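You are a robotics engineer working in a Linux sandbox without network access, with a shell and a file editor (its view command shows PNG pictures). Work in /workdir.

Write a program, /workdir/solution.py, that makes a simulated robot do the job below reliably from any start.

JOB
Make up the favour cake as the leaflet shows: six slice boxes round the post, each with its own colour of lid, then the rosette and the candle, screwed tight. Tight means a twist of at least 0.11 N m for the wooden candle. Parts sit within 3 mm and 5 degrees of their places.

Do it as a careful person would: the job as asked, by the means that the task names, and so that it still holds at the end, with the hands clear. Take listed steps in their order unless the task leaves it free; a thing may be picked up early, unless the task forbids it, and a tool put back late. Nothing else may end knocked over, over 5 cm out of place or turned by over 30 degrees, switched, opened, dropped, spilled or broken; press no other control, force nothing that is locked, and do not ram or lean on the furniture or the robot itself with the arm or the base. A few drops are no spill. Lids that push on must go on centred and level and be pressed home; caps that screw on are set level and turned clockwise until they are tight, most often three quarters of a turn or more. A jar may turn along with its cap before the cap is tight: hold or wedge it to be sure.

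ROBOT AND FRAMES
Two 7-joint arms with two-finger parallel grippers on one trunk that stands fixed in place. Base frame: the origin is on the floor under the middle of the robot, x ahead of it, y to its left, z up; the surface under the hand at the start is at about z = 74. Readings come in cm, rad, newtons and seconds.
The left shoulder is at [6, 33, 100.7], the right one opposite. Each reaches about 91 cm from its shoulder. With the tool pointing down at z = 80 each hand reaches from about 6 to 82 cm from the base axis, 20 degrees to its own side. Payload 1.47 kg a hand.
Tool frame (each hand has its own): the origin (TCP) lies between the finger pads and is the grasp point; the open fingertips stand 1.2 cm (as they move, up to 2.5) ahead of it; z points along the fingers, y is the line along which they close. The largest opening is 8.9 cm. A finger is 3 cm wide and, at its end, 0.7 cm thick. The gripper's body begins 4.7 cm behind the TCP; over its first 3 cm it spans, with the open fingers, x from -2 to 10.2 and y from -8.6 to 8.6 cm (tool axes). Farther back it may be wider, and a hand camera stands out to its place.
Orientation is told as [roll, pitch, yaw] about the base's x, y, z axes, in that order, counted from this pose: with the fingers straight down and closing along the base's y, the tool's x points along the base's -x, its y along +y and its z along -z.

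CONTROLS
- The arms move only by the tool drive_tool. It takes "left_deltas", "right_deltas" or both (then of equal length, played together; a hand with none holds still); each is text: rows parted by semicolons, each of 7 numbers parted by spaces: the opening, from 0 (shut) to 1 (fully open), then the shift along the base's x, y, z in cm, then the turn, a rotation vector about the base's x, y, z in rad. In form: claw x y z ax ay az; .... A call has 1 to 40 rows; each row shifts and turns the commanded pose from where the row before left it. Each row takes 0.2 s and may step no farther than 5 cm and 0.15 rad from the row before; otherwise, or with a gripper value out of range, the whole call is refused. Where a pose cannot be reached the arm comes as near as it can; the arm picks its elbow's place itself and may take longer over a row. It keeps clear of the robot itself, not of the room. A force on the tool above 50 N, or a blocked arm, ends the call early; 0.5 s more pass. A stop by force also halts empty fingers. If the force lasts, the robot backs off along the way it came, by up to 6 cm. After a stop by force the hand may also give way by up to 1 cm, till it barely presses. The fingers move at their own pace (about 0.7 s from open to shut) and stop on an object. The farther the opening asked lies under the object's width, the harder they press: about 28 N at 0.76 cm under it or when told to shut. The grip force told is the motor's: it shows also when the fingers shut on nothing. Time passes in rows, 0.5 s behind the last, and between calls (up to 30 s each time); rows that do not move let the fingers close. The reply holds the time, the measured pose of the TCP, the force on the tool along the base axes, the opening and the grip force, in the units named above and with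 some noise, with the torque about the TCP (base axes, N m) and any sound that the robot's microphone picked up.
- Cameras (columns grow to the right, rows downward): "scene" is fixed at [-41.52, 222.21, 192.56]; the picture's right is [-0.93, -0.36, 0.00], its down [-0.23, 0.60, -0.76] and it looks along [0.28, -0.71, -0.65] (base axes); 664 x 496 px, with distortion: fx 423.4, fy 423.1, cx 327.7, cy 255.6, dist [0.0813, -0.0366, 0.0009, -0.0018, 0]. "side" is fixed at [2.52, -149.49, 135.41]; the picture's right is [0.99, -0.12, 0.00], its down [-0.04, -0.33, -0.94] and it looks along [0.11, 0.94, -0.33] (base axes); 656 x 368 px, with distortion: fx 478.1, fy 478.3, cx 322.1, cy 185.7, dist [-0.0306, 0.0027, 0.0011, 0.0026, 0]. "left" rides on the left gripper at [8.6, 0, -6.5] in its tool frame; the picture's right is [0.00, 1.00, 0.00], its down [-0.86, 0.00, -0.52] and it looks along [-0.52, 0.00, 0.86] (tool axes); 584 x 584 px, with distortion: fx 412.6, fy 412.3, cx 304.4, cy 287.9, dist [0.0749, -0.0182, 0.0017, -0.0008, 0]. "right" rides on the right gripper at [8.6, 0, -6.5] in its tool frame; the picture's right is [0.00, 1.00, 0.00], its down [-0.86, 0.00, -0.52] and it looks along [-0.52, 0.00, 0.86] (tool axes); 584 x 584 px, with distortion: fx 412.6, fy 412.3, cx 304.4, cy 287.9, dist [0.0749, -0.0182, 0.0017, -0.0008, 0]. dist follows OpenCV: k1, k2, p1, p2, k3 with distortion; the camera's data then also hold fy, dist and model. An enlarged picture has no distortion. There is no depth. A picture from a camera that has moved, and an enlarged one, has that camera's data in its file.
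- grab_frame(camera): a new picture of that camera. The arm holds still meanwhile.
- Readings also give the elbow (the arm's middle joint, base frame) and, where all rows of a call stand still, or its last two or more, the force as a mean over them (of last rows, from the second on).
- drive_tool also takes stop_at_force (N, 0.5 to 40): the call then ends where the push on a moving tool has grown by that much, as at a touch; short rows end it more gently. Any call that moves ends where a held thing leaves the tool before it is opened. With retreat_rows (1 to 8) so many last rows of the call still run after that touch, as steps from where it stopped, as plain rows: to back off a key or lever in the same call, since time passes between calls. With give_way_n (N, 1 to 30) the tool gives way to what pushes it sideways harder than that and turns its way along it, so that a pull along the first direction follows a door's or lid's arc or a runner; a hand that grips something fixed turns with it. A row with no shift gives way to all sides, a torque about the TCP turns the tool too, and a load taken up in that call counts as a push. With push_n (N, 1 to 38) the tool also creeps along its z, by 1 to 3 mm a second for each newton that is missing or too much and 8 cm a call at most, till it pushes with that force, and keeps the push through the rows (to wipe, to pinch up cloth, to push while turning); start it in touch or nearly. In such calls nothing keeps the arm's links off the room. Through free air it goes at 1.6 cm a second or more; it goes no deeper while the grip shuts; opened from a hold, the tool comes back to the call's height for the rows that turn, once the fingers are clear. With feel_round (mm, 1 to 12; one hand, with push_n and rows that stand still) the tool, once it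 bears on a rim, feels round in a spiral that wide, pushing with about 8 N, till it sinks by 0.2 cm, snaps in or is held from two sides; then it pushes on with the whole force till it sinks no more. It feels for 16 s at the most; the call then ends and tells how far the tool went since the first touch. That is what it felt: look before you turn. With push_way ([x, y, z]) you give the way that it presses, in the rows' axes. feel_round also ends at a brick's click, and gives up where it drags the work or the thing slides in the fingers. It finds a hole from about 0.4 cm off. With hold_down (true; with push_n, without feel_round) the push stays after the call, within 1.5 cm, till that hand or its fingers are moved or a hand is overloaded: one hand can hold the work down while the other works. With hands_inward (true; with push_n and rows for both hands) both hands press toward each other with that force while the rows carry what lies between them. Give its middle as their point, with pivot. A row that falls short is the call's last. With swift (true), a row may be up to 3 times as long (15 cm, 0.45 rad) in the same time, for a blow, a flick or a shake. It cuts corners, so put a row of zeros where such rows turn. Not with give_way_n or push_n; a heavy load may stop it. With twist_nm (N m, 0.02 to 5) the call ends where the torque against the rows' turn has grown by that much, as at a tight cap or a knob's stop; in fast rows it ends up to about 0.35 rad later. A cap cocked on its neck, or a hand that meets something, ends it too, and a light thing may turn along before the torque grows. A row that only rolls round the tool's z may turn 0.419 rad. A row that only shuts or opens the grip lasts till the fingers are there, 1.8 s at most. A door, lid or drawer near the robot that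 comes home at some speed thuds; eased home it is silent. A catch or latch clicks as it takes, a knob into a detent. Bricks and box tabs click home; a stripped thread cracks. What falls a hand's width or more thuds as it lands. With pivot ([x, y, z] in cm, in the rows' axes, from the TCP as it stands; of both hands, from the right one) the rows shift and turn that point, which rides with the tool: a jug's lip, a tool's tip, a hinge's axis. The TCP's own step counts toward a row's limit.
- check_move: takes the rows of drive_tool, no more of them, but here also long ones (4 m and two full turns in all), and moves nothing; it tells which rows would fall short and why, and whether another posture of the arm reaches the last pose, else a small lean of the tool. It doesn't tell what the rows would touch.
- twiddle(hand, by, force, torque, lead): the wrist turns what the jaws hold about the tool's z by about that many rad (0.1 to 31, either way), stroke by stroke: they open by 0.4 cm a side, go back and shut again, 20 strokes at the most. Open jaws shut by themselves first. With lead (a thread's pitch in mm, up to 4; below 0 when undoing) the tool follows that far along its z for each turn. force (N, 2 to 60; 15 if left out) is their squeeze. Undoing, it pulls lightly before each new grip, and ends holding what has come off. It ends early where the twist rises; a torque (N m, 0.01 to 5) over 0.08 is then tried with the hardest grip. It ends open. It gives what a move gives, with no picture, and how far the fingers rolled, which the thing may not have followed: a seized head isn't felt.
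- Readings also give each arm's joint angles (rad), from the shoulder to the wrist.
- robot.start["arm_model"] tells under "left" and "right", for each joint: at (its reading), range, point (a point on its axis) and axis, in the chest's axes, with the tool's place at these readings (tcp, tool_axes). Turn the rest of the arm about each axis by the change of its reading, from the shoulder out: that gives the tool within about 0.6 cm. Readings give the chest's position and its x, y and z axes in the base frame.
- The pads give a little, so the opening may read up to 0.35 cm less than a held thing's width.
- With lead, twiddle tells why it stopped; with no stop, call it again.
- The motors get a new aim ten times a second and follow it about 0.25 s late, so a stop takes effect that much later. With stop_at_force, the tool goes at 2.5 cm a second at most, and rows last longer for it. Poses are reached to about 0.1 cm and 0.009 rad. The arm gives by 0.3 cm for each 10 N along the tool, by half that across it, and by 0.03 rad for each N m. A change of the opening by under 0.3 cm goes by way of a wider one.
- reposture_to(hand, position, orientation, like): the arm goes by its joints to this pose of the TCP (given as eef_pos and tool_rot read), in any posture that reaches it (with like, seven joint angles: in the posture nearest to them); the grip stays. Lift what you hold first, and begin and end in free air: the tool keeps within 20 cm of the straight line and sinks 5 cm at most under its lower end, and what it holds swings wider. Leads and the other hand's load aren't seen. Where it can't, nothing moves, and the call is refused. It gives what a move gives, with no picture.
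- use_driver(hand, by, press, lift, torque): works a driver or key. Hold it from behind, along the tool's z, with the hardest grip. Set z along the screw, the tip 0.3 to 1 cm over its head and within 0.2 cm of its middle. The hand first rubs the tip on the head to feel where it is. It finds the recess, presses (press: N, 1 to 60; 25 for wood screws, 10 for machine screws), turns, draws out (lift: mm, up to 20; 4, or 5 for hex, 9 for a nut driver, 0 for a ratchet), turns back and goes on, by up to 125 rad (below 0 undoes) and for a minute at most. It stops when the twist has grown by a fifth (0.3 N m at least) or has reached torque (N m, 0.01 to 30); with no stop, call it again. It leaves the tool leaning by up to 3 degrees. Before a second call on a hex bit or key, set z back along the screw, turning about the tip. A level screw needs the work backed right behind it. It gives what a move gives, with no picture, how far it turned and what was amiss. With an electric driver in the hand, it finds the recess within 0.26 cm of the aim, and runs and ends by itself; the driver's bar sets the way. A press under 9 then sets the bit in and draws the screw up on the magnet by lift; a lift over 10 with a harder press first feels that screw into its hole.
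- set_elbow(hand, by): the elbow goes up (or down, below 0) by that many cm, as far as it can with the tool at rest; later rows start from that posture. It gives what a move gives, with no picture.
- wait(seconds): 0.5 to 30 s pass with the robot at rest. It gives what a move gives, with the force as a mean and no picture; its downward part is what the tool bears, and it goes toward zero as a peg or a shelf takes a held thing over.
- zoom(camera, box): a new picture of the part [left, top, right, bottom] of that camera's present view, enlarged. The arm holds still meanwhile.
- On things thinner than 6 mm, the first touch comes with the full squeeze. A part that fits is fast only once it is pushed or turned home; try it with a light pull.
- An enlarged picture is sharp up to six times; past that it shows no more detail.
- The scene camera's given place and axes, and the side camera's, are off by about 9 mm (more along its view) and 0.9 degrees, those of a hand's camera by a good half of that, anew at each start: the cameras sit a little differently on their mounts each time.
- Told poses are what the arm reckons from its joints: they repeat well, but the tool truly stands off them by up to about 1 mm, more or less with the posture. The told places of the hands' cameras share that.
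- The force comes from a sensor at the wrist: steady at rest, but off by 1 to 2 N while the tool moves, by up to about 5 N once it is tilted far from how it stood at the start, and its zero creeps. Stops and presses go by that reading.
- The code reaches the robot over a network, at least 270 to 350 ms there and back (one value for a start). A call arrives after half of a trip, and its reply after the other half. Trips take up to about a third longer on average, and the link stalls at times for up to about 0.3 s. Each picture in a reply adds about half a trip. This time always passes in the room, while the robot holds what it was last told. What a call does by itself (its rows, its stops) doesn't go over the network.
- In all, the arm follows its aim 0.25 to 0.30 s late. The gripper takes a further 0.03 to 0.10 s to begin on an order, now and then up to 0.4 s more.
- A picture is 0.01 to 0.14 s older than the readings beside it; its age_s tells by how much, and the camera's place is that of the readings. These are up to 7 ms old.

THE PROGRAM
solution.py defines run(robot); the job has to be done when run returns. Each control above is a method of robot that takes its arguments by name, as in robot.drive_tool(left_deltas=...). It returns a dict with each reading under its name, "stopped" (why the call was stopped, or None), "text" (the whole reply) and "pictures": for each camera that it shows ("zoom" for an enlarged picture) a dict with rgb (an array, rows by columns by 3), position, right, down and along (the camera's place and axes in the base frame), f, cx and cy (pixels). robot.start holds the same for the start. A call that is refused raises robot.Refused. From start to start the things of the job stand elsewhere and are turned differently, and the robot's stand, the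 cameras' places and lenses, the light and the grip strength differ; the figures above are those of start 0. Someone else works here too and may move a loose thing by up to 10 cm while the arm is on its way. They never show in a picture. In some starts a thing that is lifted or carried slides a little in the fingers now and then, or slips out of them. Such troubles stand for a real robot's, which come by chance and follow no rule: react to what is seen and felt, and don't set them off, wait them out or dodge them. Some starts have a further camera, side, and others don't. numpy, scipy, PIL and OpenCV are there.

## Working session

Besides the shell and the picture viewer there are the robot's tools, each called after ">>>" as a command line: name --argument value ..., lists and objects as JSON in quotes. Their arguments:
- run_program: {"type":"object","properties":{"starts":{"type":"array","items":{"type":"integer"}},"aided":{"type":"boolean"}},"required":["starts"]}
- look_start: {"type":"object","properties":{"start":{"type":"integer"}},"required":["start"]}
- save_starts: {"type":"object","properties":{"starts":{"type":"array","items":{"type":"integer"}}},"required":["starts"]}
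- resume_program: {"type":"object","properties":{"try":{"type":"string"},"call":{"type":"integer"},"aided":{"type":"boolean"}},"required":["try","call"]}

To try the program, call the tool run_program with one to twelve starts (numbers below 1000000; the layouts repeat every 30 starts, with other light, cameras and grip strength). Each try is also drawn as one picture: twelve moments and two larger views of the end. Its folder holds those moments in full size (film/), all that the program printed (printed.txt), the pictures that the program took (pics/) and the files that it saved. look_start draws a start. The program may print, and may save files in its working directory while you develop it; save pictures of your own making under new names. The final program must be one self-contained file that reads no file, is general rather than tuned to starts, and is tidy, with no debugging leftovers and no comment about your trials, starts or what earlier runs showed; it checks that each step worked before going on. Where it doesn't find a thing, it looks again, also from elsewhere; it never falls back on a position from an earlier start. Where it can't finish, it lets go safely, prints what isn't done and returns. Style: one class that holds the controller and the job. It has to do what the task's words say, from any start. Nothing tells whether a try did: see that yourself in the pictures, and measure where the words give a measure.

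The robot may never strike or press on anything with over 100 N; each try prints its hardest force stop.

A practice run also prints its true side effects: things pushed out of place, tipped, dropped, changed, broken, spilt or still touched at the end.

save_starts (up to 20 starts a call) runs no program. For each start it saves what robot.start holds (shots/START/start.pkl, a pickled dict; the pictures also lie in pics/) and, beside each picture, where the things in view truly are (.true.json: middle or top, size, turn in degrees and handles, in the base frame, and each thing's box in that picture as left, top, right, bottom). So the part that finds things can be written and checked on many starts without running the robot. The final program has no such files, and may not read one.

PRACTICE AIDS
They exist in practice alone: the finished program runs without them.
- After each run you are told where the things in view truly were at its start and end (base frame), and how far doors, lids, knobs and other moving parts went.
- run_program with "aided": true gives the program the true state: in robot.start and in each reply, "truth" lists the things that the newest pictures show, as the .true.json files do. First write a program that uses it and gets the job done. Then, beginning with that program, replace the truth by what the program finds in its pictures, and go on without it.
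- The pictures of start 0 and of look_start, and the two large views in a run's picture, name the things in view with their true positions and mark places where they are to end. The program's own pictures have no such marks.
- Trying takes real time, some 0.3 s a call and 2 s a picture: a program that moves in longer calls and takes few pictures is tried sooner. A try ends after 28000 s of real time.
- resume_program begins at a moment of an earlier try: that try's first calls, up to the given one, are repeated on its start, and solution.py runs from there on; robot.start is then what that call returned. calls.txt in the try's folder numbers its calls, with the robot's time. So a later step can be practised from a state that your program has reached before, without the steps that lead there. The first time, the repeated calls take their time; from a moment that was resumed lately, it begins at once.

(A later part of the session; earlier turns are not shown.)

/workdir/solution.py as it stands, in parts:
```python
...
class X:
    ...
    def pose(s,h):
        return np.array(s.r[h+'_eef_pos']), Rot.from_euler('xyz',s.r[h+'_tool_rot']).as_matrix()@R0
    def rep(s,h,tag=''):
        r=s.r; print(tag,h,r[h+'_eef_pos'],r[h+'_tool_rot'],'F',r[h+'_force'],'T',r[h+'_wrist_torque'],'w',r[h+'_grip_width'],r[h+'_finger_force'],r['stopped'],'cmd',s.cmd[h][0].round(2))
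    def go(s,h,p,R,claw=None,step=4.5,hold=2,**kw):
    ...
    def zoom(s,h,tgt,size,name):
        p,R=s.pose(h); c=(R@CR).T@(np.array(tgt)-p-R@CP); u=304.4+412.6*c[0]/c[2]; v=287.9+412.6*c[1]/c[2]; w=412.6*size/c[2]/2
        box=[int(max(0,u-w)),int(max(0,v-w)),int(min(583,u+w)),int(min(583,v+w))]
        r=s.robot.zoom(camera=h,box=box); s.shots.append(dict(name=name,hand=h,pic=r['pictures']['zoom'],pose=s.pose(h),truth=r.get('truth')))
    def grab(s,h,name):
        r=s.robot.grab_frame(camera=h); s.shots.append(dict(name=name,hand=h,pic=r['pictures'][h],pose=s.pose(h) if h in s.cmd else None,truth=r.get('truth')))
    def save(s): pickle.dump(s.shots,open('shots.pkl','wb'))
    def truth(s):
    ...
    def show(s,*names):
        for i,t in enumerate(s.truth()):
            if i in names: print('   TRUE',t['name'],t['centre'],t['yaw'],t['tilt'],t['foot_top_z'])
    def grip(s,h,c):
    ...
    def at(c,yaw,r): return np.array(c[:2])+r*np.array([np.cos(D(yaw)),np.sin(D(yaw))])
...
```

View /workdir/view/a.jpg

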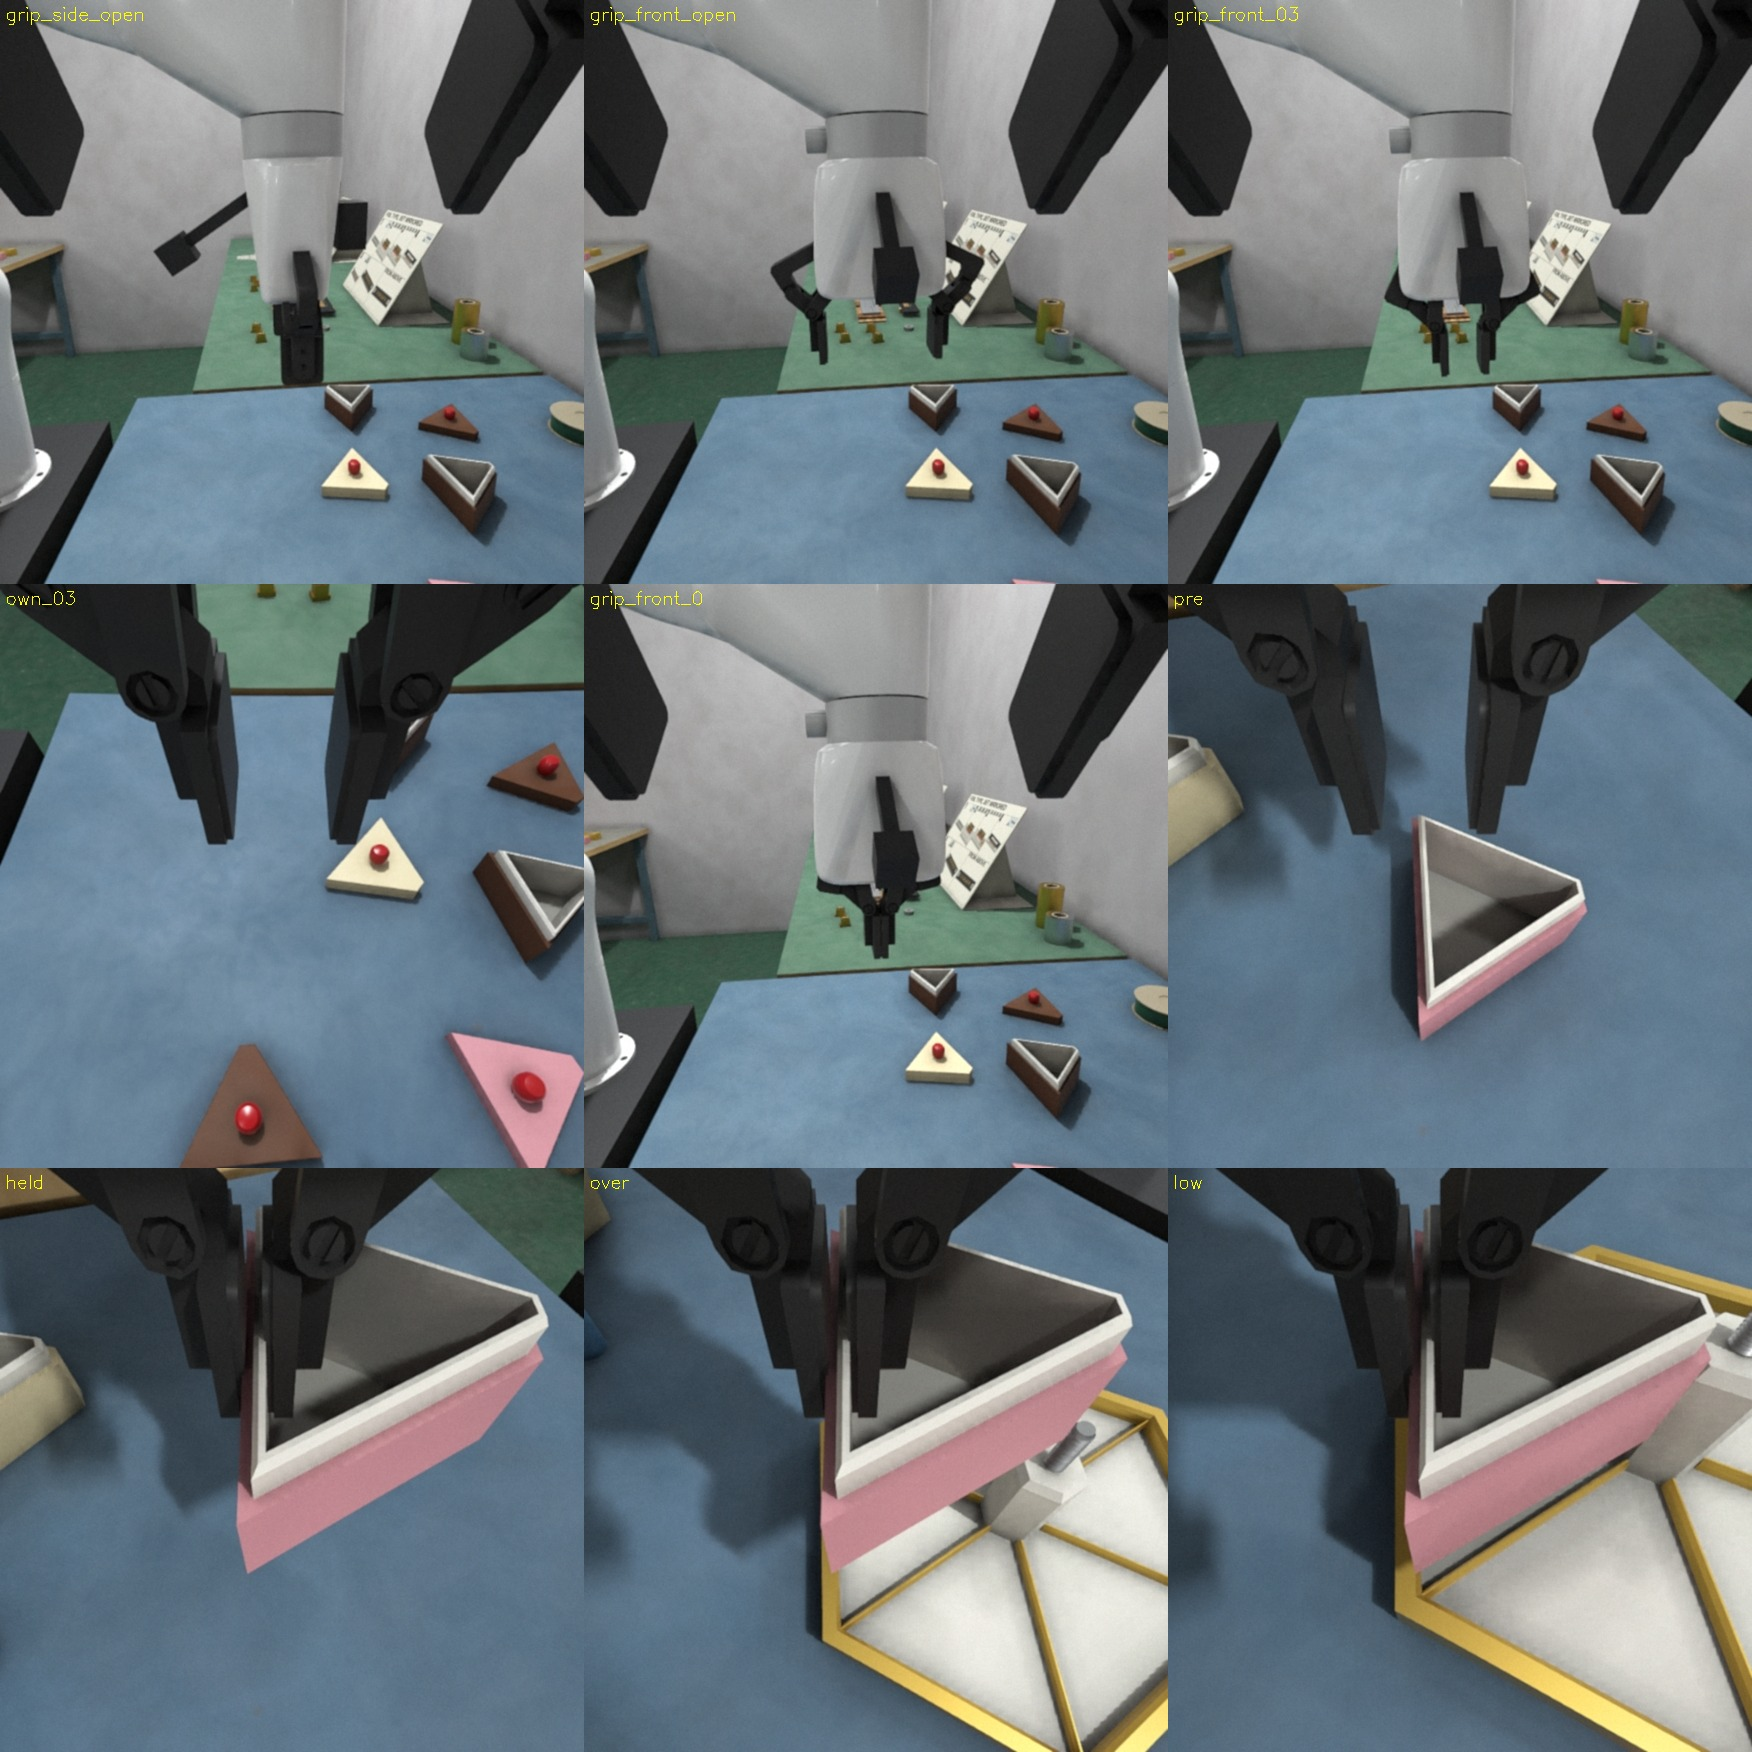

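```bash
mkdir -p /workdir/dev; cd /workdir; cat > dev/aided1.py <<'E'
import pickle
from types import SimpleNamespace as Record
import numpy as np
from scipy.spatial.transform import Rotation
HANDS=('left','right'); SIDE={'left':1,'right':-1}
TOOL_DOWN=np.diag([-1.,1,-1])
TABLE=74.0
def frame(p=(0,0,0),yaw=0.,rot=None):
    T=np.eye(4); T[:3,3]=p; T[:3,:3]=Rotation.from_rotvec([0,0,yaw]).as_matrix() if rot is None else rot; return T
def turn(v): return Rotation.from_rotvec(v).as_matrix()
def apply(T,P): return np.asarray(P)@T[:3,:3].T+T[:3,3]
def heading(T): return np.arctan2(T[1,0],T[0,0])
def wrap(a): return (a+np.pi)%(2*np.pi)-np.pi
def raised(T,dz): return frame((0,0,dz))@T
def tip(w): return np.sqrt(5.5**2-(w/2-.89)**2)-3.0
inv=np.linalg.inv
NRM=np.array([[1,0],[-.5,.866],[-1,0],[-.5,-.866]]); OFF=np.array([3.4,2.22,3.4,2.22])
HEXN=np.array([[np.cos(a),np.sin(a)] for a in np.arange(6)*np.pi/3])
GRIP={'box':(.53,2.2),'lid':(1.7,3.6),'rosette':(2.4,4.2),'candle':(2.0,4.0)}
class Job:
    def __init__(s,robot):
        s.robot=robot; s.state=robot.start; s.claw={h:1. for h in HANDS}; s.shots=[]
        s.shoulder={h:np.array([6,33*SIDE[h],100.7]) for h in HANDS}
    def tool(s,h): return frame(s.state[h+'_eef_pos'],rot=Rotation.from_euler('xyz',s.state[h+'_tool_rot']).as_matrix()@TOOL_DOWN)
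    def azimuth(s,h,T): d=T[:3,3]-s.shoulder[h]; return np.arctan2(d[1],d[0])
    def coords(s,h,T,q7=0.):
        R=T[:3,:3]@TOOL_DOWN; ax=np.cross([0,0,1],R[:,2]); n=np.linalg.norm(ax)
        lean=ax*(np.arctan2(n,R[2,2])/n if n>1e-9 else 1)
        mid=s.azimuth(h,T)+SIDE[h]*(np.pi+q7-0.25)
        return np.r_[T[:3,3],lean[:2],mid+wrap(heading(turn(-lean)@R)-mid)]
    def rows(s,h,path,step,start=None):
        a=s.coords(h,s.tool(h),s.state[h+'_joint angles'][6]); pts=[a]
        for T in path:
            b=s.coords(h,T); d=b-a
            n=int(max(np.linalg.norm(d[:3])/step,(abs(d[5])+np.linalg.norm(d[3:5]))/0.14))+1
            pts+=[a+d*k/n for k in range(1,n+1)]; a=b
        R=[turn([c[3],c[4],0])@turn([0,0,c[5]]) for c in pts]
        return [np.r_[pts[i+1][:3]-pts[i][:3],Rotation.from_matrix(R[i+1]@R[i].T).as_rotvec()] for i in range(len(pts)-1)]
    def text(s,h,rows): return '; '.join('%.4f '%s.claw[h]+' '.join('%.5f'%v for v in r) for r in rows)
    def move(s,h,*path,step=4.,hold=1,**kw):
        rows=s.rows(h,path,step)+[np.zeros(6)]*hold
        for i in range(0,len(rows),40):
            s.state=s.robot.drive_tool(**{h+'_deltas':s.text(h,rows[i:i+40])},**kw)
            if s.state['stopped']: break
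        e=inv(path[-1])@s.tool(h); s.rep(h,'move err %s %.3f'%((s.tool(h)[:3,3]-path[-1][:3,3]).round(2),Rotation.from_matrix(e[:3,:3]).magnitude()))
        return s.state['stopped']
    def grip(s,h,w):
        s.claw[h]=min(1,w/8.9); s.state=s.robot.drive_tool(**{h+'_deltas':s.text(h,[np.zeros(6)]*2)}); s.rep(h,'grip')
    def rep(s,h,tag):
        r=s.state; snd=[l for l in r['text'].split('\n') if 'sound' in l.lower() or 'hear' in l.lower()]
        print('%6.1f'%r['time_s'],h,tag,r[h+'_eef_pos'],'F',r[h+'_force'],'T',r[h+'_wrist_torque'],'w',r[h+'_grip_width'],r[h+'_finger_force'],'q7',r[h+'_joint angles'][6],(r['stopped'] or '')[:90],snd)
    def slack(s,h,T):
        z=T[:3,2]; d=T[:3,3]-24.7*z-s.shoulder[h]; a=d@z
        reach=64.0-np.hypot(a,np.sqrt(d@d-a*a)-7.6)
        rel=SIDE[h]*(s.coords(h,T)[5]-s.azimuth(h,T))
        return min(reach,10*(rel-.3),10*(2*np.pi-.8-rel))
    def hand_points(s,w):
        t=tip(w); P=[]
        for back,th in((0,.7),(1,.7),(1.6,1.3),(2.8,1.3),(3.8,2.),(5,2.),(6,3.2),(7.5,4.2),(9,4.2)):
            P+=[(x,sg*(w/2+y),t-back) for x in(-1.55,0,1.55) for y in (0,th) for sg in(1,-1)]
        P+=[(x,y,z) for z,a in((-4.7,2.8),(-9,3.5),(-15,4.5),(-22,5.5)) for x in(-a,0,a) for y in(-5,-2.5,0,2.5,5)]
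        P+=[(x,y,z) for x,z in((7.3,-7),(9.8,-5.6),(11.2,-8),(9,-9.5),(6,-10.5)) for y in(-1.4,1.4)]
        return np.array(P)
    def distance(s,part,P):
        q=apply(inv(part.pose),P); z=q[:,2]; r=np.hypot(q[:,0],q[:,1]); d=(q[:,:2]@NRM.T-OFF).max(1)
        if part.kind=='box': return np.minimum(np.maximum(np.abs(d+.27)-.27,z-4.4),np.maximum(d,z-.4))
        if part.kind=='lid': return np.minimum(np.maximum(d,z-1.5),np.maximum(np.hypot(q[:,0]-1,q[:,1])-.85,z-3.2))
        if part.kind=='rosette': return np.minimum(np.maximum(r-2.7,z-.3),np.maximum(r-1.2,z-1.4))
        if part.kind=='candle': return np.maximum(r-1,z-6.6)
        d=(q[:,:2]@HEXN.T).max(1)
        return np.minimum.reduce([np.maximum(d-8.95,z-1.65),np.maximum(d-1.25,z-5.7),np.maximum(r-.4,z-8.1)])
    def clearance(s,P,skip):
        return min(s.distance(p,P).min() for p in s.parts if p is not skip)
    def grasps(s,part):
        w=GRIP[part.kind][0]; out=[]
        for lean in np.radians([0,10,-10,20,-20,30,-30,40,-40,48,-48]):
            if part.kind=='box':
                sites=[(np.array([.787+2.345*np.cos(a),2.345*np.sin(a),2.0+.9*abs(np.sin(lean))]),a+f*np.pi/2,0 if a==0 else .5,-1.2*np.sin(lean)) for a in(0,2*np.pi/3,-2*np.pi/3) for f in(1,-1)]
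            else:
                sh=np.clip(2.5*lean,-.9,.9) if part.kind!='candle' else 0
                z={'lid':1.75,'rosette':.5,'candle':1.8}[part.kind]+(1.55-abs(sh))*abs(np.sin(lean))
                sites=[(np.array([1. if part.kind=='lid' else 0,0,z]),a,0,-sh) for a in np.arange(24)*np.pi/12]
            for c,yaw,cost,sh in sites:
                R=turn([0,0,yaw])@turn([0,lean,0])@TOOL_DOWN
                G=frame(c-R@[sh,0,tip(w)],rot=R)
                out.append(Record(pose=G,lean=lean,cost=cost+10*abs(lean)))
        return out
    def margin(s,h,part,G,at):
        T=at@G.pose; sl=min(s.slack(h,T),s.slack(h,raised(T,9)))
        if sl<0: return -1
        cl=s.clearance(apply(T,s.hand_points(GRIP[part.kind][1])),part)
        return min(sl/2+.1,cl-.4)
    def plan(s,part,goal,maxlean):
        best=None
        for G in s.grasps(part):
            if abs(G.lean)>maxlean: continue
            for h in HANDS:
                m=s.margin(h,part,G,part.pose)
                if m<0: continue
                m=min(m,s.margin(h,part,G,goal))
                if m<0: continue
                c=G.cost-min(m,1.5)+.01*np.linalg.norm(part.pose[:3,3]-s.shoulder[h])+.1*abs(wrap(heading(part.pose)*0+s.coords(h,goal@G.pose)[5]-s.coords(h,part.pose@G.pose)[5]))
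                if best is None or c<best[0]: best=(c,h,G,m)
        return best
    def truth(s,cam='scene',name=''):
        r=s.robot.grab_frame(camera=cam); t=r['truth']; t=t['things'] if isinstance(t,dict) else t; s.t=t[:15]
        if cam!='scene': s.shots.append(dict(name=name,hand=cam,pic=r['pictures'][cam],tool=s.tool(cam),width=s.state[cam+'_grip_width'],truth=s.t))
        P=[]
        for x in s.t:
            n=x['name'].split(); P.append(Record(kind=n[-1],colour=n[0],pose=frame([*x['centre'][:2],x['foot_top_z'][0]],np.radians(x['yaw']))))
        if not hasattr(s,'parts'): s.parts=P
        for a,b in zip(s.parts,P): a.pose=b.pose
    def show(s,*parts):
        for p in parts:
            t=s.t[[i for i,q in enumerate(s.parts) if q is p][0]]; print('      TRUE',t['name'],t['centre'],t['yaw'],t['tilt'],t['foot_top_z'])
    def park(s,h):
        T=s.tool(h); s.move(h,raised(T,max(0,95-T[2,3])),s.view_pose(h,[34,46*SIDE[h],112]))
    def view_pose(s,h,p,yaw=np.pi,lean=.543):
        R=turn([0,0,yaw])@turn([0,lean,0])@TOOL_DOWN; return frame(np.array(p)-R@[8.6,0,-6.5],rot=R)
    def use(s,h):
        if s.active not in(None,h): s.park(s.active)
        s.active=h
    def pick(s,h,part,G):
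        s.use(h); s.claw[h]=GRIP[part.kind][1]/8.9
        T=part.pose@G.pose; cur=s.tool(h)
        s.move(h,raised(cur,max(0,87-cur[2,3])),raised(T,87-T[2,3])); s.truth(h,'pre_'+part.kind); s.show(part)
        T=part.pose@G.pose
        s.move(h,T,step=2); s.grip(h,0)
        s.move(h,raised(T,9.5),step=2); s.truth(h,'held_'+part.kind); s.show(part)
    def transfer(s,part,goalf,maxlean=.2):
        best=s.plan(part,goalf(),maxlean)
        if best is None:
            opts=[]
            for x in range(34,66,5):
                for y in range(-40,41,5):
                    P=np.array([[x,y,TABLE]]); c=s.clearance(P,part)
                    if c>8: opts.append((np.hypot(x-part.pose[0,3],y-part.pose[1,3]),x,y))
            for _,x,y in sorted(opts):
                spot=frame([x,y,TABLE],heading(part.pose)); b=s.plan(part,spot,1)
                if b: break
            _,h,G,m=b; print('STAGE',part.colour,part.kind,h,G.lean,m,x,y); s.pick(h,part,G)
            T=spot@G.pose; s.move(h,raised(T,9.5),raised(T,1),step=3); s.move(h,raised(T,-.3),step=.3,stop_at_force=3); s.grip(h,GRIP[part.kind][1]); s.move(h,raised(T,9),step=2); s.truth(h,'staged'); s.show(part)
            best=s.plan(part,goalf(),maxlean)
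        _,h,G,m=best; print('PLAN',part.colour,part.kind,h,G.lean,m)
        s.pick(h,part,G); T=goalf()@G.pose
        s.move(h,raised(T,max(TABLE+9.5-goalf()[2,3],2.5)),step=3); s.truth(h,'over_'+part.kind); s.show(part,s.parts[0])
        return h,G
    def run(s):
        s.active=None; s.truth()
        for h in HANDS: s.park(h)
        for h in HANDS:
            s.use(h)
            for x,y in((42,42),(74,42),(74,12),(42,12)):
                s.move(h,s.view_pose(h,[x,y*SIDE[h],112])); s.truth(h,'survey')
        board=s.parts[0]; print(s.robot.check_move(right_deltas='1 80 0 0 0 0 0; 1 -70 0 0 0 0 0')['text'])
        slot=lambda k,z:board.pose@frame(yaw=k*np.pi/3)@frame([4.75,0,z])
        for k in range(6):
            p=s.parts[1+2*k]; h,G=s.transfer(p,lambda:slot(k,.8))
            T=slot(k,.8)@G.pose; s.move(h,raised(T,6),step=2);s.move(h,raised(T,1.5),step=1,stop_at_force=4); s.truth(h,'low_box'); s.move(h,raised(T,-.3),step=.3,stop_at_force=4)
            s.grip(h,2.2); s.move(h,raised(T,8),step=2); s.truth(h,'placed_box'); s.show(p,board)
        for k in range(6):
            p=s.parts[2+2*k]; h,G=s.transfer(p,lambda:slot(k,4.2))
            T=slot(k,4.2)@G.pose; s.move(h,raised(T,1.7),step=1); s.truth(h,'low_lid'); s.move(h,raised(T,-.3),step=.2,stop_at_force=3)
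            s.move(h,raised(T,-.6),step=.2,stop_at_force=10); s.truth(); s.show(p)
            s.grip(h,3.6); s.move(h,raised(T,6),step=2); s.truth(h,'placed_lid'); s.show(p,board)
        p=s.parts[13]; goal=lambda:board.pose@frame([0,0,5.7],heading(p.pose)-heading(board.pose)); h,G=s.transfer(p,goal,.01)
        T=goal()@G.pose; s.move(h,raised(T,2.9),step=1); s.truth(h,'low_rosette'); s.move(h,raised(T,-.3),step=.2,stop_at_force=3); s.grip(h,4.2); s.move(h,raised(T,6),step=2); s.truth(h,'placed_rosette'); s.show(p,board)
        p=s.parts[14]; goal=lambda:board.pose@frame([0,0,7.1],heading(p.pose)-heading(board.pose)); h,G=s.transfer(p,goal,.01)
        T=goal()@G.pose; s.move(h,raised(T,1.5),step=1); s.truth(h,'low_candle'); s.move(h,raised(T,-.3),step=.2,stop_at_force=3); s.truth(h,'on_candle'); s.show(p,board)
        for i in range(4):
            s.state=s.robot.twiddle(hand=h,by=12.,force=15,torque=0.16,lead=1.25); print(s.state['text']); s.truth(h,'tw'); s.show(p,board)
        s.grip(h,4.2); s.move(h,raised(s.tool(h),8),step=2); s.truth(h,'done')
def run(robot):
    j=Job(robot)
    try: j.run()
    finally: pickle.dump(j.shots,open('shots.pkl','wb'))
E
cp dev/aided1.py solution.py
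```

```text
(no output)
```

>>> run_program --starts '[0]' --aided true

```text
start 0: the program ran to its end; ended at 640 s after 261 calls; force stops 0; side effects: none; picture: runs/006_start0/film.png
truly, at the start (base frame, cm): cake board middle [45.7, -13.1, 78.0], turned -35.0 degrees; pink slice box middle [64.9, -38.5, 76.2], turned -86.0 degrees; pink slice lid middle [62.1, 9.8, 75.6], turned -160.0 degrees; cream slice box middle [54.2, -47.9, 76.2], turned 0.0 degrees; cream slice lid middle [54.7, 27.1, 75.6], turned 141.0 degrees; brown slice box middle [67.2, 23.7, 76.2], turned -167.0 degrees; brown slice lid middle [72.4, 37.7, 75.6], turned 122.0 degrees; pink slice box middle [41.5, -35.9, 76.2], turned -19.0 degrees; pink slice lid middle [78.7, -36.0, 75.6], turned -161.0 degrees; cream slice box middle [69.8, -17.3, 76.2], turned -174.0 degrees; cream slice lid middle [64.6, -49.3, 75.6], turned 2.0 degrees; brown slice box middle [56.2, 44.0, 76.2], turned -37.0 degrees; brown slice lid middle [42.9, 8.5, 75.6], turned -86.0 degrees; gold rosette middle [73.1, 1.8, 74.7], turned -102.0 degrees; wooden candle middle [57.1, -36.2, 77.3], turned -76.0 degrees
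truly, at the end (base frame, cm): cake board middle [46.1, -12.6, 78.0], turned -46.0 degrees; pink slice box middle [63.9, -30.5, 76.2], turned -94.0 degrees; pink slice lid middle [49.4, -16.1, 76.4], turned -46.0 degrees; cream slice box middle [50.7, -11.6, 77.0], turned 14.0 degrees; cream slice lid middle [50.7, -11.6, 79.8], turned 14.0 degrees; brown slice box middle [47.4, -8.1, 77.0], turned 74.0 degrees; brown slice lid middle [47.4, -8.1, 79.8], turned 74.0 degrees; pink slice box middle [42.8, -9.2, 77.0], turned 133.0 degrees; pink slice lid middle [42.8, -9.2, 79.8], turned 134.0 degrees; cream slice box middle [41.4, -13.8, 77.0], turned -167.0 degrees; cream slice lid middle [41.4, -13.8, 79.8], turned -167.0 degrees; brown slice box middle [44.7, -17.2, 77.0], turned -107.0 degrees; brown slice lid middle [44.8, -17.2, 79.8], turned -107.0 degrees; gold rosette middle [46.0, -12.6, 80.4], turned -112.0 degrees; wooden candle middle [46.1, -12.6, 84.4], turned -99.0 degrees; leaflet middle [87.9, -6.5, 87.3], turned -90.0 degrees
w: [16.9, -37.4, 128.0]
chest position: [-0.0, -0.02, 100.71]
chest axes: [[1.0, 0.0, 0.0], [0.0, 1.0, 0.0], [0.0, 0.0, 1.0]]
fingers rolled: 12.008
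strokes: 5
      TRUE wooden candle [46.2, -12.8, 84.7] -13.0 0 [81.4, 88.0]
      TRUE cake board [46.2, -12.8, 78.0] -40.0 0 [74.0, 82.1]
time_s: 619.1
left_eef_pos: [29.89, 45.95, 101.95]
left_tool_rot: [-0.005, 0.544, 3.14]
left_force: [1.6, -0.2, -0.5]
left_mean force: [1.57, -0.22, -0.57]
left_wrist_torque: [0.07, 0.19, 0.04]
left_grip_width: 4.24
left_finger_force: 0.0
left_joint angles: [-0.611, -1.189, -0.117, 2.873, 0.255, 1.033, -0.763]
left_elbow: [-14.99, 18.98, 116.5]
right_eef_pos: [46.11, -12.5, 85.61]
right_tool_rot: [-0.024, 0.004, 2.973]
right_force: [-0.5, 0.9, -0.2]
right_mean force: [-0.42, 1.13, -0.24]
right_wrist_torque: [-0.11, -0.07, -0.01]
right_grip_width: 2.95
right_finger_force: 0.0
right_joint angles: [2.257, -0.45, -1.74, 2.262, -0.572, 0.866, 1.056]
right_elbow: [18.6, -40.2, 126.7]
chest position: [-0.0, -0.02, 100.71]
chest axes: [[1.0, 0.0, 0.0], [0.0, 1.0, 0.0], [0.0, 0.0, 1.0]]
fingers rolled: 12.008
strokes: 5
      TRUE wooden candle [46.2, -12.5, 84.4] 18.0 0 [81.1, 87.7]
      TRUE cake board [46.2, -12.5, 78.0] -42.0 0 [74.0, 82.1]
time_s: 635.0
left_eef_pos: [29.89, 45.95, 101.95]
left_tool_rot: [-0.005, 0.544, 3.14]
left_force: [1.4, -0.2, -0.7]
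left_mean force: [1.41, -0.14, -0.57]
left_wrist_torque: [0.07, 0.15, 0.03]
left_grip_width: 4.24
left_finger_force: 0.0
left_joint angles: [-0.611, -1.189, -0.117, 2.873, 0.255, 1.033, -0.763]
left_elbow: [-14.99, 18.98, 116.5]
right_eef_pos: [46.09, -12.51, 85.59]
right_tool_rot: [-0.005, -0.032, 1.452]
right_force: [-0.8, 0.7, -0.1]
right_mean force: [-0.69, 0.8, -0.1]
right_wrist_torque: [-0.1, -0.12, -0.02]
right_grip_width: 3.04
right_finger_force: 0.1
right_joint angles: [2.412, -0.227, -1.932, 2.29, -0.274, 0.766, 2.356]
right_elbow: [15.5, -34.89, 128.81]
chest position: [-0.0, -0.02, 100.71]
chest axes: [[1.0, 0.0, 0.0], [0.0, 1.0, 0.0], [0.0, 0.0, 1.0]]
fingers rolled: 1.222
strokes: 3
stopped: the twist at the wrist rose to the torque asked for
      TRUE wooden candle [46.1, -12.6, 84.4] -99.0 0 [81.1, 87.7]
      TRUE cake board [46.1, -12.6, 78.0] -46.0 0 [74.0, 82.1]
 637.1 right grip [46.09, -12.51, 85.59] F [-0.7, 0.9, -0.2] T [-0.13, -0.1, -0.02] w 4.16 0.1 q7 2.356  []
 639.2 right move err [-0.04  0.05 -0.01] 0.000 [46.05, -12.46, 93.58] F [-0.7, 1.0, -0.3] T [-0.14, -0.1, -0.02] w 4.16 0.1 q7 1.983  []
```

```bash
cd /workdir; grep -v "^left_\|^right_\|^chest\|^time_s" runs/006_start0/printed.txt > /tmp/p.txt; sed -n 1,48p /tmp/p.txt | cut -c1-230; echo ...; grep -n "stopped\|PLAN\|STAGE\|\['" /tmp/p.txt | cut -c1-175 | sed -n 4,60p
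```

```text
   7.2 left move err [ 0.08 -0.08  0.13] 0.005 [30.08, 45.92, 102.12] F [1.1, -0.2, -1.0] T [0.06, 0.08, 0.03] w 8.88 0.2 q7 -0.667  []
  14.0 right move err [0.04 0.02 0.09] 0.003 [30.04, -45.98, 102.08] F [-0.1, 0.1, 0.4] T [-0.01, 0.01, -0.03] w 8.88 0.0 q7 -0.241  []
  16.0 left move err [ 0.03 -0.03  0.03] 0.002 [38.03, 41.97, 102.02] F [0.9, -0.1, -0.9] T [0.06, 0.06, 0.02] w 8.88 0.0 q7 -0.52  []
  19.4 left move err [0.07 0.02 0.02] 0.000 [70.07, 42.02, 102.01] F [1.4, -0.2, -0.7] T [0.07, 0.13, 0.02] w 8.88 0.0 q7 -0.225  []
  22.9 left move err [-0.07  0.03 -0.02] 0.005 [69.93, 12.03, 101.97] F [1.2, 0.0, -1.4] T [0.05, 0.05, 0.01] w 8.88 0.0 q7 0.623  []
  26.2 left move err [-0.03  0.04 -0.  ] 0.003 [37.97, 12.04, 101.99] F [1.0, 0.3, -1.2] T [0.0, 0.07, -0.03] w 8.88 0.0 q7 0.801  []
  30.0 left move err [-0.08 -0.1  -0.  ] 0.004 [29.92, 45.9, 101.99] F [1.1, -0.2, -1.0] T [0.07, 0.07, 0.02] w 8.88 0.1 q7 -0.105  []
  31.7 right move err [-0.01  0.07 -0.07] 0.005 [37.99, -41.93, 101.92] F [0.2, 0.1, 0.4] T [-0.02, 0.05, -0.02] w 8.88 0.0 q7 -0.054  []
  35.3 right move err [ 0.07 -0.05 -0.01] 0.005 [70.07, -42.05, 101.98] F [-0.2, 0.1, 0.3] T [-0.01, -0.01, -0.01] w 8.88 0.0 q7 -0.431  []
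  38.8 right move err [-0.03  0.06 -0.  ] 0.003 [69.97, -11.94, 101.99] F [-0.2, 0.2, 0.4] T [-0.01, 0.01, -0.02] w 8.88 0.0 q7 0.298  []
  42.1 right move err [-0.04 -0.08  0.01] 0.004 [37.96, -12.08, 102.0] F [-0.1, 0.0, 0.3] T [-0.01, 0.01, -0.01] w 8.88 0.0 q7 1.244  []
right hand would fall short: row 1, 2 (row 1: the arm is stretched; short by 33.7 cm and 0.0 rad; another posture of the arm reaches the last pose)
PLAN pink box right 0.0 0.7183838017382812
  47.2 right move err [ 0.02 -0.06  0.02] 0.003 [65.14, -41.68, 87.02] F [0.1, 0.6, -0.2] T [-0.08, -0.01, -0.02] w 2.16 0.2 q7 0.187  []
      TRUE pink slice box [64.9, -38.5, 76.2] -86.0 0 [74.0, 78.4]
  50.0 right move err [0.01 0.   0.01] 0.002 [65.13, -41.62, 78.47] F [0.1, 0.2, 0.5] T [-0.02, 0.01, -0.01] w 2.16 0.0 q7 0.241  []
  51.7 right grip [65.13, -41.63, 78.51] F [0.0, 0.3, 0.3] T [-0.04, -0.01, 0.0] w 0.0 22.6 q7 0.241  []
  54.1 right move err [0.03 0.02 0.03] 0.007 [65.15, -41.6, 87.99] F [0.1, 0.2, 0.1] T [-0.03, 0.01, 0.0] w 0.0 22.5 q7 0.197  []
      TRUE pink slice box [63.9, -30.5, 76.2] -94.0 0 [74.0, 78.4]
  57.8 right move err [0.   0.03 0.04] 0.004 [52.16, -17.59, 88.0] F [0.0, 0.2, 0.3] T [-0.02, 0.01, -0.01] w 0.0 22.5 q7 -0.138  []
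      TRUE pink slice box [63.9, -30.5, 76.2] -94.0 0 [74.0, 78.4]
      TRUE cake board [45.7, -13.1, 78.0] -35.0 0 [74.0, 82.1]
  59.9 right move err [ 0.   -0.05 -0.01] 0.008 [52.16, -17.67, 85.25] F [0.2, 0.2, 0.3] T [-0.02, 0.03, -0.01] w 0.0 22.3 q7 -0.12  []
  62.9 right move err [-0.07  0.05 -0.04] 0.006 [52.09, -17.57, 80.72] F [0.1, 0.2, 0.2] T [-0.03, 0.0, 0.0] w 0.0 22.9 q7 -0.049  []
  65.7 right move err [ 0.01 -0.05  0.03] 0.006 [52.17, -17.67, 78.99] F [-0.3, 0.1, 0.3] T [-0.01, -0.05, 0.0] w 0.0 22.6 q7 -0.03  []
  67.3 right grip [52.17, -17.67, 79.0] F [0.0, 0.3, 0.1] T [-0.05, -0.01, 0.0] w 2.2 0.1 q7 -0.033  []
  69.5 right move err [-0.03  0.03 -0.  ] 0.005 [52.13, -17.59, 87.26] F [0.0, 0.5, 0.3] T [-0.07, -0.01, -0.01] w 2.2 0.0 q7 -0.138  []
      TRUE pink slice box [63.9, -30.5, 76.2] -94.0 0 [74.0, 78.4]
      TRUE cake board [45.7, -13.1, 78.0] -35.0 0 [74.0, 82.1]
PLAN cream box right 0.0 0.7183838017382812
  75.2 right move err [-0.05 -0.13  0.01] 0.003 [57.28, -48.03, 87.01] F [0.0, -0.1, 0.5] T [0.02, -0.01, -0.01] w 2.2 0.1 q7 1.557  []
      TRUE cream slice box [54.2, -47.9, 76.2] 0.0 0 [74.0, 78.4]
  77.9 right move err [0.05 0.08 0.11] 0.005 [57.38, -47.82, 78.57] F [0.0, -0.1, 0.7] T [0.02, -0.01, -0.01] w 2.2 0.0 q7 1.644  []
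  79.6 right grip [57.37, -47.82, 78.53] F [0.0, 0.3, 0.4] T [-0.05, -0.01, -0.01] w 0.56 26.6 q7 1.646  []
  81.8 right move err [ 0.01 -0.11 -0.01] 0.006 [57.34, -48.01, 87.95] F [0.1, 0.0, -0.1] T [0.0, 0.0, -0.01] w 0.56 26.7 q7 1.552  []
      TRUE cream slice box [54.1, -48.1, 85.6] 0.0 0 [83.4, 87.8]
  86.1 right move err [-0.05  0.03 -0.02] 0.002 [52.79, -9.74, 87.94] F [-0.3, 0.0, 0.0] T [0.01, -0.05, -0.01] w 0.56 26.6 q7 1.93  []
      TRUE cream slice box [50.0, -11.2, 85.7] 25.0 0 [83.4, 87.9]
      TRUE cake board [45.7, -13.1, 78.0] -35.0 0 [74.0, 82.1]
  88.2 right move err [-0.06 -0.03 -0.01] 0.000 [52.78, -9.8, 85.25] F [0.3, 0.0, -0.3] T [0.01, 0.03, -0.01] w 0.56 26.5 q7 1.951  []
  91.1 right move err [ 0.01  0.05 -0.01] 0.000 [52.85, -9.72, 80.75] F [-0.3, 0.2, 0.3] T [-0.01, -0.07, -0.01] w 0.56 26.9 q7 2.012  []
  93.8 right move err [0.02 0.05 0.36] 0.002 [52.86, -9.72, 79.32] F [0.1, 0.1, 0.8] T [0.11, 0.0, -0.03] w 0.56 27.1 q7 2.032 stopped in row 7 (right hand): the force on the tool changed by as much as was asked; the  []
  95.5 right grip [52.86, -9.71, 79.32] F [-0.2, 0.1, 0.1] T [0.01, -0.03, -0.01] w 2.2 0.1 q7 2.032  []
  97.5 right move err [ 0.03 -0.04  0.03] 0.000 [52.87, -9.81, 87.29] F [-0.2, 0.3, -0.2] T [-0.05, -0.03, -0.01] w 2.2 0.0 q7 1.944  []
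      TRUE cream slice box [50.0, -11.2, 77.0] 25.0 0 [74.8, 79.2]
      TRUE cake board [45.7, -13.1, 78.0] -36.0 0 [74.0, 82.1]
PLAN brown box left 0.0 0.718383801738267
 102.1 right move err [-0.11  0.   -0.05] 0.006 [29.89, -46.0, 101.94] F [-0.3, 0.1, 0.3] T [0.0, -0.02, -0.02] w 2.2 0.0 q7 -1.061  []
...
47:PLAN brown box left 0.0 0.718383801738267
60: 126.2 left move err [ 0.06 -0.01  0.26] 0.004 [46.58, -5.27, 79.22] F [-0.2, 0.5, 0.6] T [-0.05, 0.04, 0.0] w 0.56 26.6 q7 0.737 stopped in row 7 (left hand): the force on
65:PLAN pink box right 0.0 0.718383801738267
78: 160.9 right move err [0.03 0.04 0.28] 0.006 [39.35, -8.53, 79.24] F [-0.1, 0.9, 0.7] T [-0.13, 0.0, 0.0] w 0.56 26.9 q7 -0.878 stopped in row 8 (right hand): the force on 
83:PLAN cream box right 0.0 0.718383801738267
95: 186.6 right move err [0.07 0.01 0.53] 0.007 [38.67, -16.4, 79.49] F [0.6, 1.3, 0.4] T [-0.08, -0.12, -0.02] w 0.56 26.3 q7 -1.525 stopped in row 7 (right hand): the force 
100:PLAN brown box left 0.0 0.718383801738267
113: 219.6 left move err [ 0.   -0.06  1.43] 0.003 [45.08, -21.0, 80.39] F [0.1, 0.5, 0.3] T [-0.02, 0.06, 0.0] w 0.56 27.1 q7 0.801 stopped in row 3 (left hand): the force on
118:PLAN pink lid left 0.0 0.425658750604779
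136:PLAN cream lid left 0.0 0.425658750604779
147: 279.7 left move err [ 0.03 -0.04  1.  ] 0.004 [51.18, -10.8, 83.15] F [0.0, 0.4, -0.1] T [-0.03, 0.02, 0.01] w 1.68 28.3 q7 -0.061 stopped in row 8 (left hand): the force
154:PLAN brown lid left 0.0 0.425658750604779
165: 310.3 left move err [0.05 0.01 0.27] 0.004 [46.55, -7.37, 82.42] F [0.1, 0.5, 1.1] T [-0.03, -0.02, 0.01] w 1.68 27.7 q7 -0.031 stopped in row 11 (left hand): the force o
172:PLAN pink lid right 0.17453292519943295 0.4245093241787966
184: 343.0 right move err [0.01 0.04 1.21] 0.007 [41.25, -9.68, 83.59] F [-0.1, 1.3, 0.1] T [-0.18, 0.03, -0.03] w 1.68 27.5 q7 1.197 stopped in row 7 (right hand): the force 
191:PLAN cream lid right 0.0 0.425658750604779
202: 373.6 right move err [ 0.01 -0.03  1.55] 0.005 [40.86, -15.47, 83.7] F [-0.5, 0.6, 0.0] T [-0.12, -0.06, 0.0] w 1.68 27.5 q7 -0.569 stopped in row 4 (right hand): the for
203: 375.5 right move err [0.03 0.01 1.61] 0.007 [40.88, -15.43, 83.46] F [-0.4, 0.3, 1.5] T [-0.17, 0.02, 0.03] w 1.68 27.7 q7 -0.572 stopped in row 5 (right hand): the force
209:PLAN brown lid left 0.0 0.425658750604779
221: 404.7 left move err [ 0.03 -0.07  1.2 ] 0.005 [45.53, -18.89, 83.35] F [0.1, -0.1, -0.1] T [-0.01, 0.06, 0.01] w 1.68 27.1 q7 0.635 stopped in row 7 (left hand): the forc
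222: 407.5 left move err [-0.02 -0.05  0.61] 0.003 [45.48, -18.87, 82.46] F [0.1, 0.4, 1.2] T [-0.1, 0.02, 0.01] w 1.68 28.1 q7 0.642 stopped in row 9 (left hand): the force o
228:STAGE gold rosette left 0.17453292519943295 0.6965190959127433 64 5
236: 427.7 left move err [0.02 0.05 0.31] 0.006 [64.02, 5.05, 77.23] F [0.8, 0.3, 0.4] T [-0.02, 0.1, 0.0] w 2.32 27.5 q7 0.073 stopped in row 6 (left hand): the force on the 
240:PLAN gold rosette left 0.0 0.22600739153717198
251: 452.6 left move err [-0.04  0.    2.42] 0.000 [46.06, -13.1, 84.81] F [0.0, 0.3, 0.1] T [-0.01, 0.08, 0.01] w 2.32 28.2 q7 -1.932 stopped in row 6 (left hand): the force 
256:PLAN wooden candle right 0.0 1.199999999999994
268: 481.9 right move err [ 0.   -0.04  1.07] 0.003 [46.1, -13.14, 86.17] F [-0.2, 1.0, 0.5] T [-0.2, -0.03, 0.0] w 2.0 28.4 q7 -0.082 stopped in row 6 (right hand): the force
285:stopped: the twist at the wrist rose to the torque asked for
```

```bash
cd /workdir; sed -n '144,153p;181,190p;199,208p;219,227p;248,255p;264,284p' /tmp/p.txt | cut -c1-150; ls -la --time-style=full-iso runs/006_start0/pics | sed -n '10,14p;200,203p'; cat runs/006_start0/calls.txt | tail -12
```

```text
      TRUE cream slice lid [50.1, -11.3, 85.1] 24.0 1 [83.4, 86.8]
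      TRUE cake board [45.9, -13.1, 78.0] -36.0 0 [74.0, 82.1]
 276.6 left move err [ 0.02 -0.02 -0.01] 0.004 [51.17, -10.78, 84.14] F [0.0, 0.5, -0.1] T [-0.06, 0.01, 0.0] w 1.68 27.8 q7 -0.063  []
 279.7 left move err [ 0.03 -0.04  1.  ] 0.004 [51.18, -10.8, 83.15] F [0.0, 0.4, -0.1] T [-0.03, 0.02, 0.01] w 1.68 28.3 q7 -0.061 stopped in row 8 (
 282.3 left move err [ 0.12 -0.01  0.55] 0.003 [51.27, -10.77, 82.4] F [-2.0, 2.0, 7.2] T [0.01, 0.0, 0.03] w 1.68 27.9 q7 -0.065  []
      TRUE cream slice lid [50.4, -11.2, 79.8] 24.0 1 [78.2, 81.5]
 285.2 left grip [51.27, -10.79, 82.44] F [0.0, 0.5, 0.1] T [-0.06, 0.02, 0.02] w 3.56 0.0 q7 -0.063  []
 287.1 left move err [-0.08  0.12 -0.56] 0.008 [51.07, -10.64, 87.89] F [0.1, 0.6, 0.0] T [-0.06, 0.03, 0.01] w 3.56 0.0 q7 -0.072  []
      TRUE cream slice lid [50.3, -11.2, 79.8] 24.0 0 [78.2, 81.4]
      TRUE cake board [45.9, -13.1, 78.0] -36.0 0 [74.0, 82.1]
      TRUE pink slice lid [42.1, -10.4, 85.3] 144.0 0 [83.6, 86.9]
      TRUE cake board [45.9, -13.1, 78.0] -36.0 0 [74.0, 82.1]
 340.1 right move err [-0.02 -0.04  0.02] 0.007 [41.22, -9.76, 84.4] F [0.0, 1.2, 0.2] T [-0.16, 0.02, -0.03] w 1.68 28.2 q7 1.253  []
 343.0 right move err [0.01 0.04 1.21] 0.007 [41.25, -9.68, 83.59] F [-0.1, 1.3, 0.1] T [-0.18, 0.03, -0.03] w 1.68 27.5 q7 1.197 stopped in row 7 (ri
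 345.7 right move err [0.09 0.03 0.32] 0.005 [41.33, -9.69, 82.4] F [-1.5, 0.5, 8.3] T [-0.31, 0.09, -0.05] w 1.68 28.0 q7 1.098  []
      TRUE pink slice lid [42.2, -10.3, 79.8] 144.0 0 [78.1, 81.4]
 348.6 right grip [41.33, -9.72, 82.45] F [-0.3, 1.3, 0.0] T [-0.18, -0.04, -0.03] w 3.56 0.0 q7 1.101  []
 350.5 right move err [-0.01 -0.03 -0.38] 0.004 [41.23, -9.75, 88.3] F [-0.2, 1.2, 0.0] T [-0.19, -0.02, -0.02] w 3.56 0.0 q7 1.36  []
      TRUE pink slice lid [42.2, -10.3, 79.8] 144.0 0 [78.2, 81.4]
      TRUE cake board [46.1, -13.1, 78.0] -36.0 0 [74.0, 82.1]
      TRUE cream slice lid [41.9, -15.2, 85.0] -160.0 1 [83.3, 86.7]
      TRUE cake board [46.1, -13.1, 78.0] -36.0 0 [74.0, 82.1]
 371.2 right move err [ 0.   -0.04  0.03] 0.004 [40.85, -15.48, 84.18] F [-0.3, 1.4, 0.0] T [-0.21, -0.03, 0.01] w 1.68 27.7 q7 -0.572  []
 373.6 right move err [ 0.01 -0.03  1.55] 0.005 [40.86, -15.47, 83.7] F [-0.5, 0.6, 0.0] T [-0.12, -0.06, 0.0] w 1.68 27.5 q7 -0.569 stopped in row 4 
 375.5 right move err [0.03 0.01 1.61] 0.007 [40.88, -15.43, 83.46] F [-0.4, 0.3, 1.5] T [-0.17, 0.02, 0.03] w 1.68 27.7 q7 -0.572 stopped in row 5 (r
      TRUE cream slice lid [41.8, -15.1, 80.8] -160.0 1 [79.1, 82.4]
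 377.6 right grip [40.88, -15.43, 83.46] F [-0.1, 1.2, 0.3] T [-0.18, -0.01, 0.0] w 3.56 0.1 q7 -0.572  []
 379.4 right move err [-0.01 -0.01  0.01] 0.004 [40.84, -15.45, 88.46] F [-0.3, 1.0, 0.2] T [-0.15, -0.03, 0.0] w 3.56 0.0 q7 -0.611  []
      TRUE cream slice lid [41.7, -15.1, 79.8] -156.0 0 [78.2, 81.4]
      TRUE cake board [46.1, -13.1, 78.0] -36.0 0 [74.0, 82.1]
      TRUE cake board [46.1, -13.1, 78.0] -36.0 0 [74.0, 82.1]
 401.8 left move err [ 0.03  0.02 -0.01] 0.005 [45.53, -18.8, 84.14] F [0.1, 0.5, 0.0] T [-0.06, 0.03, 0.01] w 1.68 28.0 q7 0.634  []
 404.7 left move err [ 0.03 -0.07  1.2 ] 0.005 [45.53, -18.89, 83.35] F [0.1, -0.1, -0.1] T [-0.01, 0.06, 0.01] w 1.68 27.1 q7 0.635 stopped in row 7 
 407.5 left move err [-0.02 -0.05  0.61] 0.003 [45.48, -18.87, 82.46] F [0.1, 0.4, 1.2] T [-0.1, 0.02, 0.01] w 1.68 28.1 q7 0.642 stopped in row 9 (le
      TRUE brown slice lid [45.6, -17.9, 79.8] -97.0 0 [78.2, 81.4]
 409.9 left grip [45.5, -18.88, 82.38] F [0.3, 0.4, -0.1] T [-0.04, 0.05, 0.01] w 3.56 0.1 q7 0.642  []
 411.9 left move err [ 0.   -0.01  0.1 ] 0.003 [45.5, -18.83, 88.55] F [0.3, 0.1, 0.1] T [0.0, 0.05, 0.01] w 3.56 0.2 q7 0.632  []
      TRUE brown slice lid [45.6, -17.9, 79.8] -97.0 0 [78.2, 81.4]
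      TRUE cake board [46.1, -13.1, 78.0] -36.0 0 [74.0, 82.1]
      TRUE gold rosette [46.2, -13.0, 84.3] -101.0 0 [83.6, 85.0]
      TRUE cake board [46.1, -13.1, 78.0] -36.0 0 [74.0, 82.1]
 449.8 left move err [ 0.    0.05 -0.02] 0.002 [46.1, -13.05, 85.57] F [0.3, 0.1, 0.0] T [0.0, 0.07, 0.02] w 2.32 27.5 q7 -1.937  []
 452.6 left move err [-0.04  0.    2.42] 0.000 [46.06, -13.1, 84.81] F [0.0, 0.3, 0.1] T [-0.01, 0.08, 0.01] w 2.32 28.2 q7 -1.932 stopped in row 6 (l
 454.1 left grip [46.19, -13.08, 84.85] F [0.4, 0.1, 0.4] T [-0.01, 0.08, 0.0] w 4.24 0.0 q7 -1.934  []
 455.7 left move err [-0.02  0.01  0.03] 0.000 [46.08, -13.09, 88.72] F [0.3, 0.3, 0.1] T [-0.03, 0.07, 0.0] w 4.24 0.1 q7 -1.955  []
      TRUE gold rosette [46.1, -13.1, 80.4] -101.0 0 [79.7, 81.1]
      TRUE cake board [46.1, -13.1, 78.0] -36.0 0 [74.0, 82.1]
 477.2 right move err [-0.05  0.04  0.08] 0.003 [46.05, -13.06, 87.98] F [-0.1, 1.4, -0.6] T [-0.22, -0.02, 0.01] w 2.0 27.8 q7 -0.091  []
      TRUE wooden candle [46.0, -13.1, 86.9] -76.0 0 [83.6, 90.2]
      TRUE cake board [46.1, -13.1, 78.0] -36.0 0 [74.0, 82.1]
 479.4 right move err [-0.03  0.01 -0.05] 0.003 [46.07, -13.09, 86.85] F [-0.4, 1.4, -0.2] T [-0.2, -0.05, 0.0] w 2.0 28.1 q7 -0.086  []
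 481.9 right move err [ 0.   -0.04  1.07] 0.003 [46.1, -13.14, 86.17] F [-0.2, 1.0, 0.5] T [-0.2, -0.03, 0.0] w 2.0 28.4 q7 -0.082 stopped in row 6 (r
      TRUE wooden candle [46.1, -13.1, 85.1] -76.0 0 [81.8, 88.4]
      TRUE cake board [46.1, -13.1, 78.0] -36.0 0 [74.0, 82.1]
fingers rolled: 12.008
strokes: 5
      TRUE wooden candle [46.0, -13.0, 84.9] -44.0 0 [81.6, 88.2]
      TRUE cake board [46.0, -13.0, 78.0] -38.0 0 [74.0, 82.1]
fingers rolled: 12.008
strokes: 5
      TRUE wooden candle [46.2, -12.8, 84.7] -13.0 0 [81.4, 88.0]
      TRUE cake board [46.2, -12.8, 78.0] -40.0 0 [74.0, 82.1]
fingers rolled: 12.008
strokes: 5
      TRUE wooden candle [46.2, -12.5, 84.4] 18.0 0 [81.1, 87.7]
      TRUE cake board [46.2, -12.5, 78.0] -42.0 0 [74.0, 82.1]
fingers rolled: 1.222
strokes: 3
-rw-r--r-- 1 agent agent    274 1970-01-01 00:00:00.000000000 +0000 000_side.json
-rw-r--r-- 1 agent agent 380031 1970-01-01 00:00:00.000000000 +0000 000_side.png
-rw-r--r-- 1 agent agent    277 1970-01-01 00:00:00.000000000 +0000 001_scene.json
-rw-r--r-- 1 agent agent 516871 1970-01-01 00:00:00.000000000 +0000 001_scene.png
-rw-r--r-- 1 agent agent    269 1970-01-01 00:00:00.000000000 +0000 007_left.json
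250 482.2 s grab_frame
251 522.1 s twiddle
252 522.5 s grab_frame
253 570.7 s twiddle
254 571.0 s grab_frame
255 619.1 s twiddle
256 619.5 s grab_frame
257 635.0 s twiddle
258 635.4 s grab_frame
259 637.1 s drive_tool
260 639.2 s drive_tool
261 639.5 s grab_frame
```

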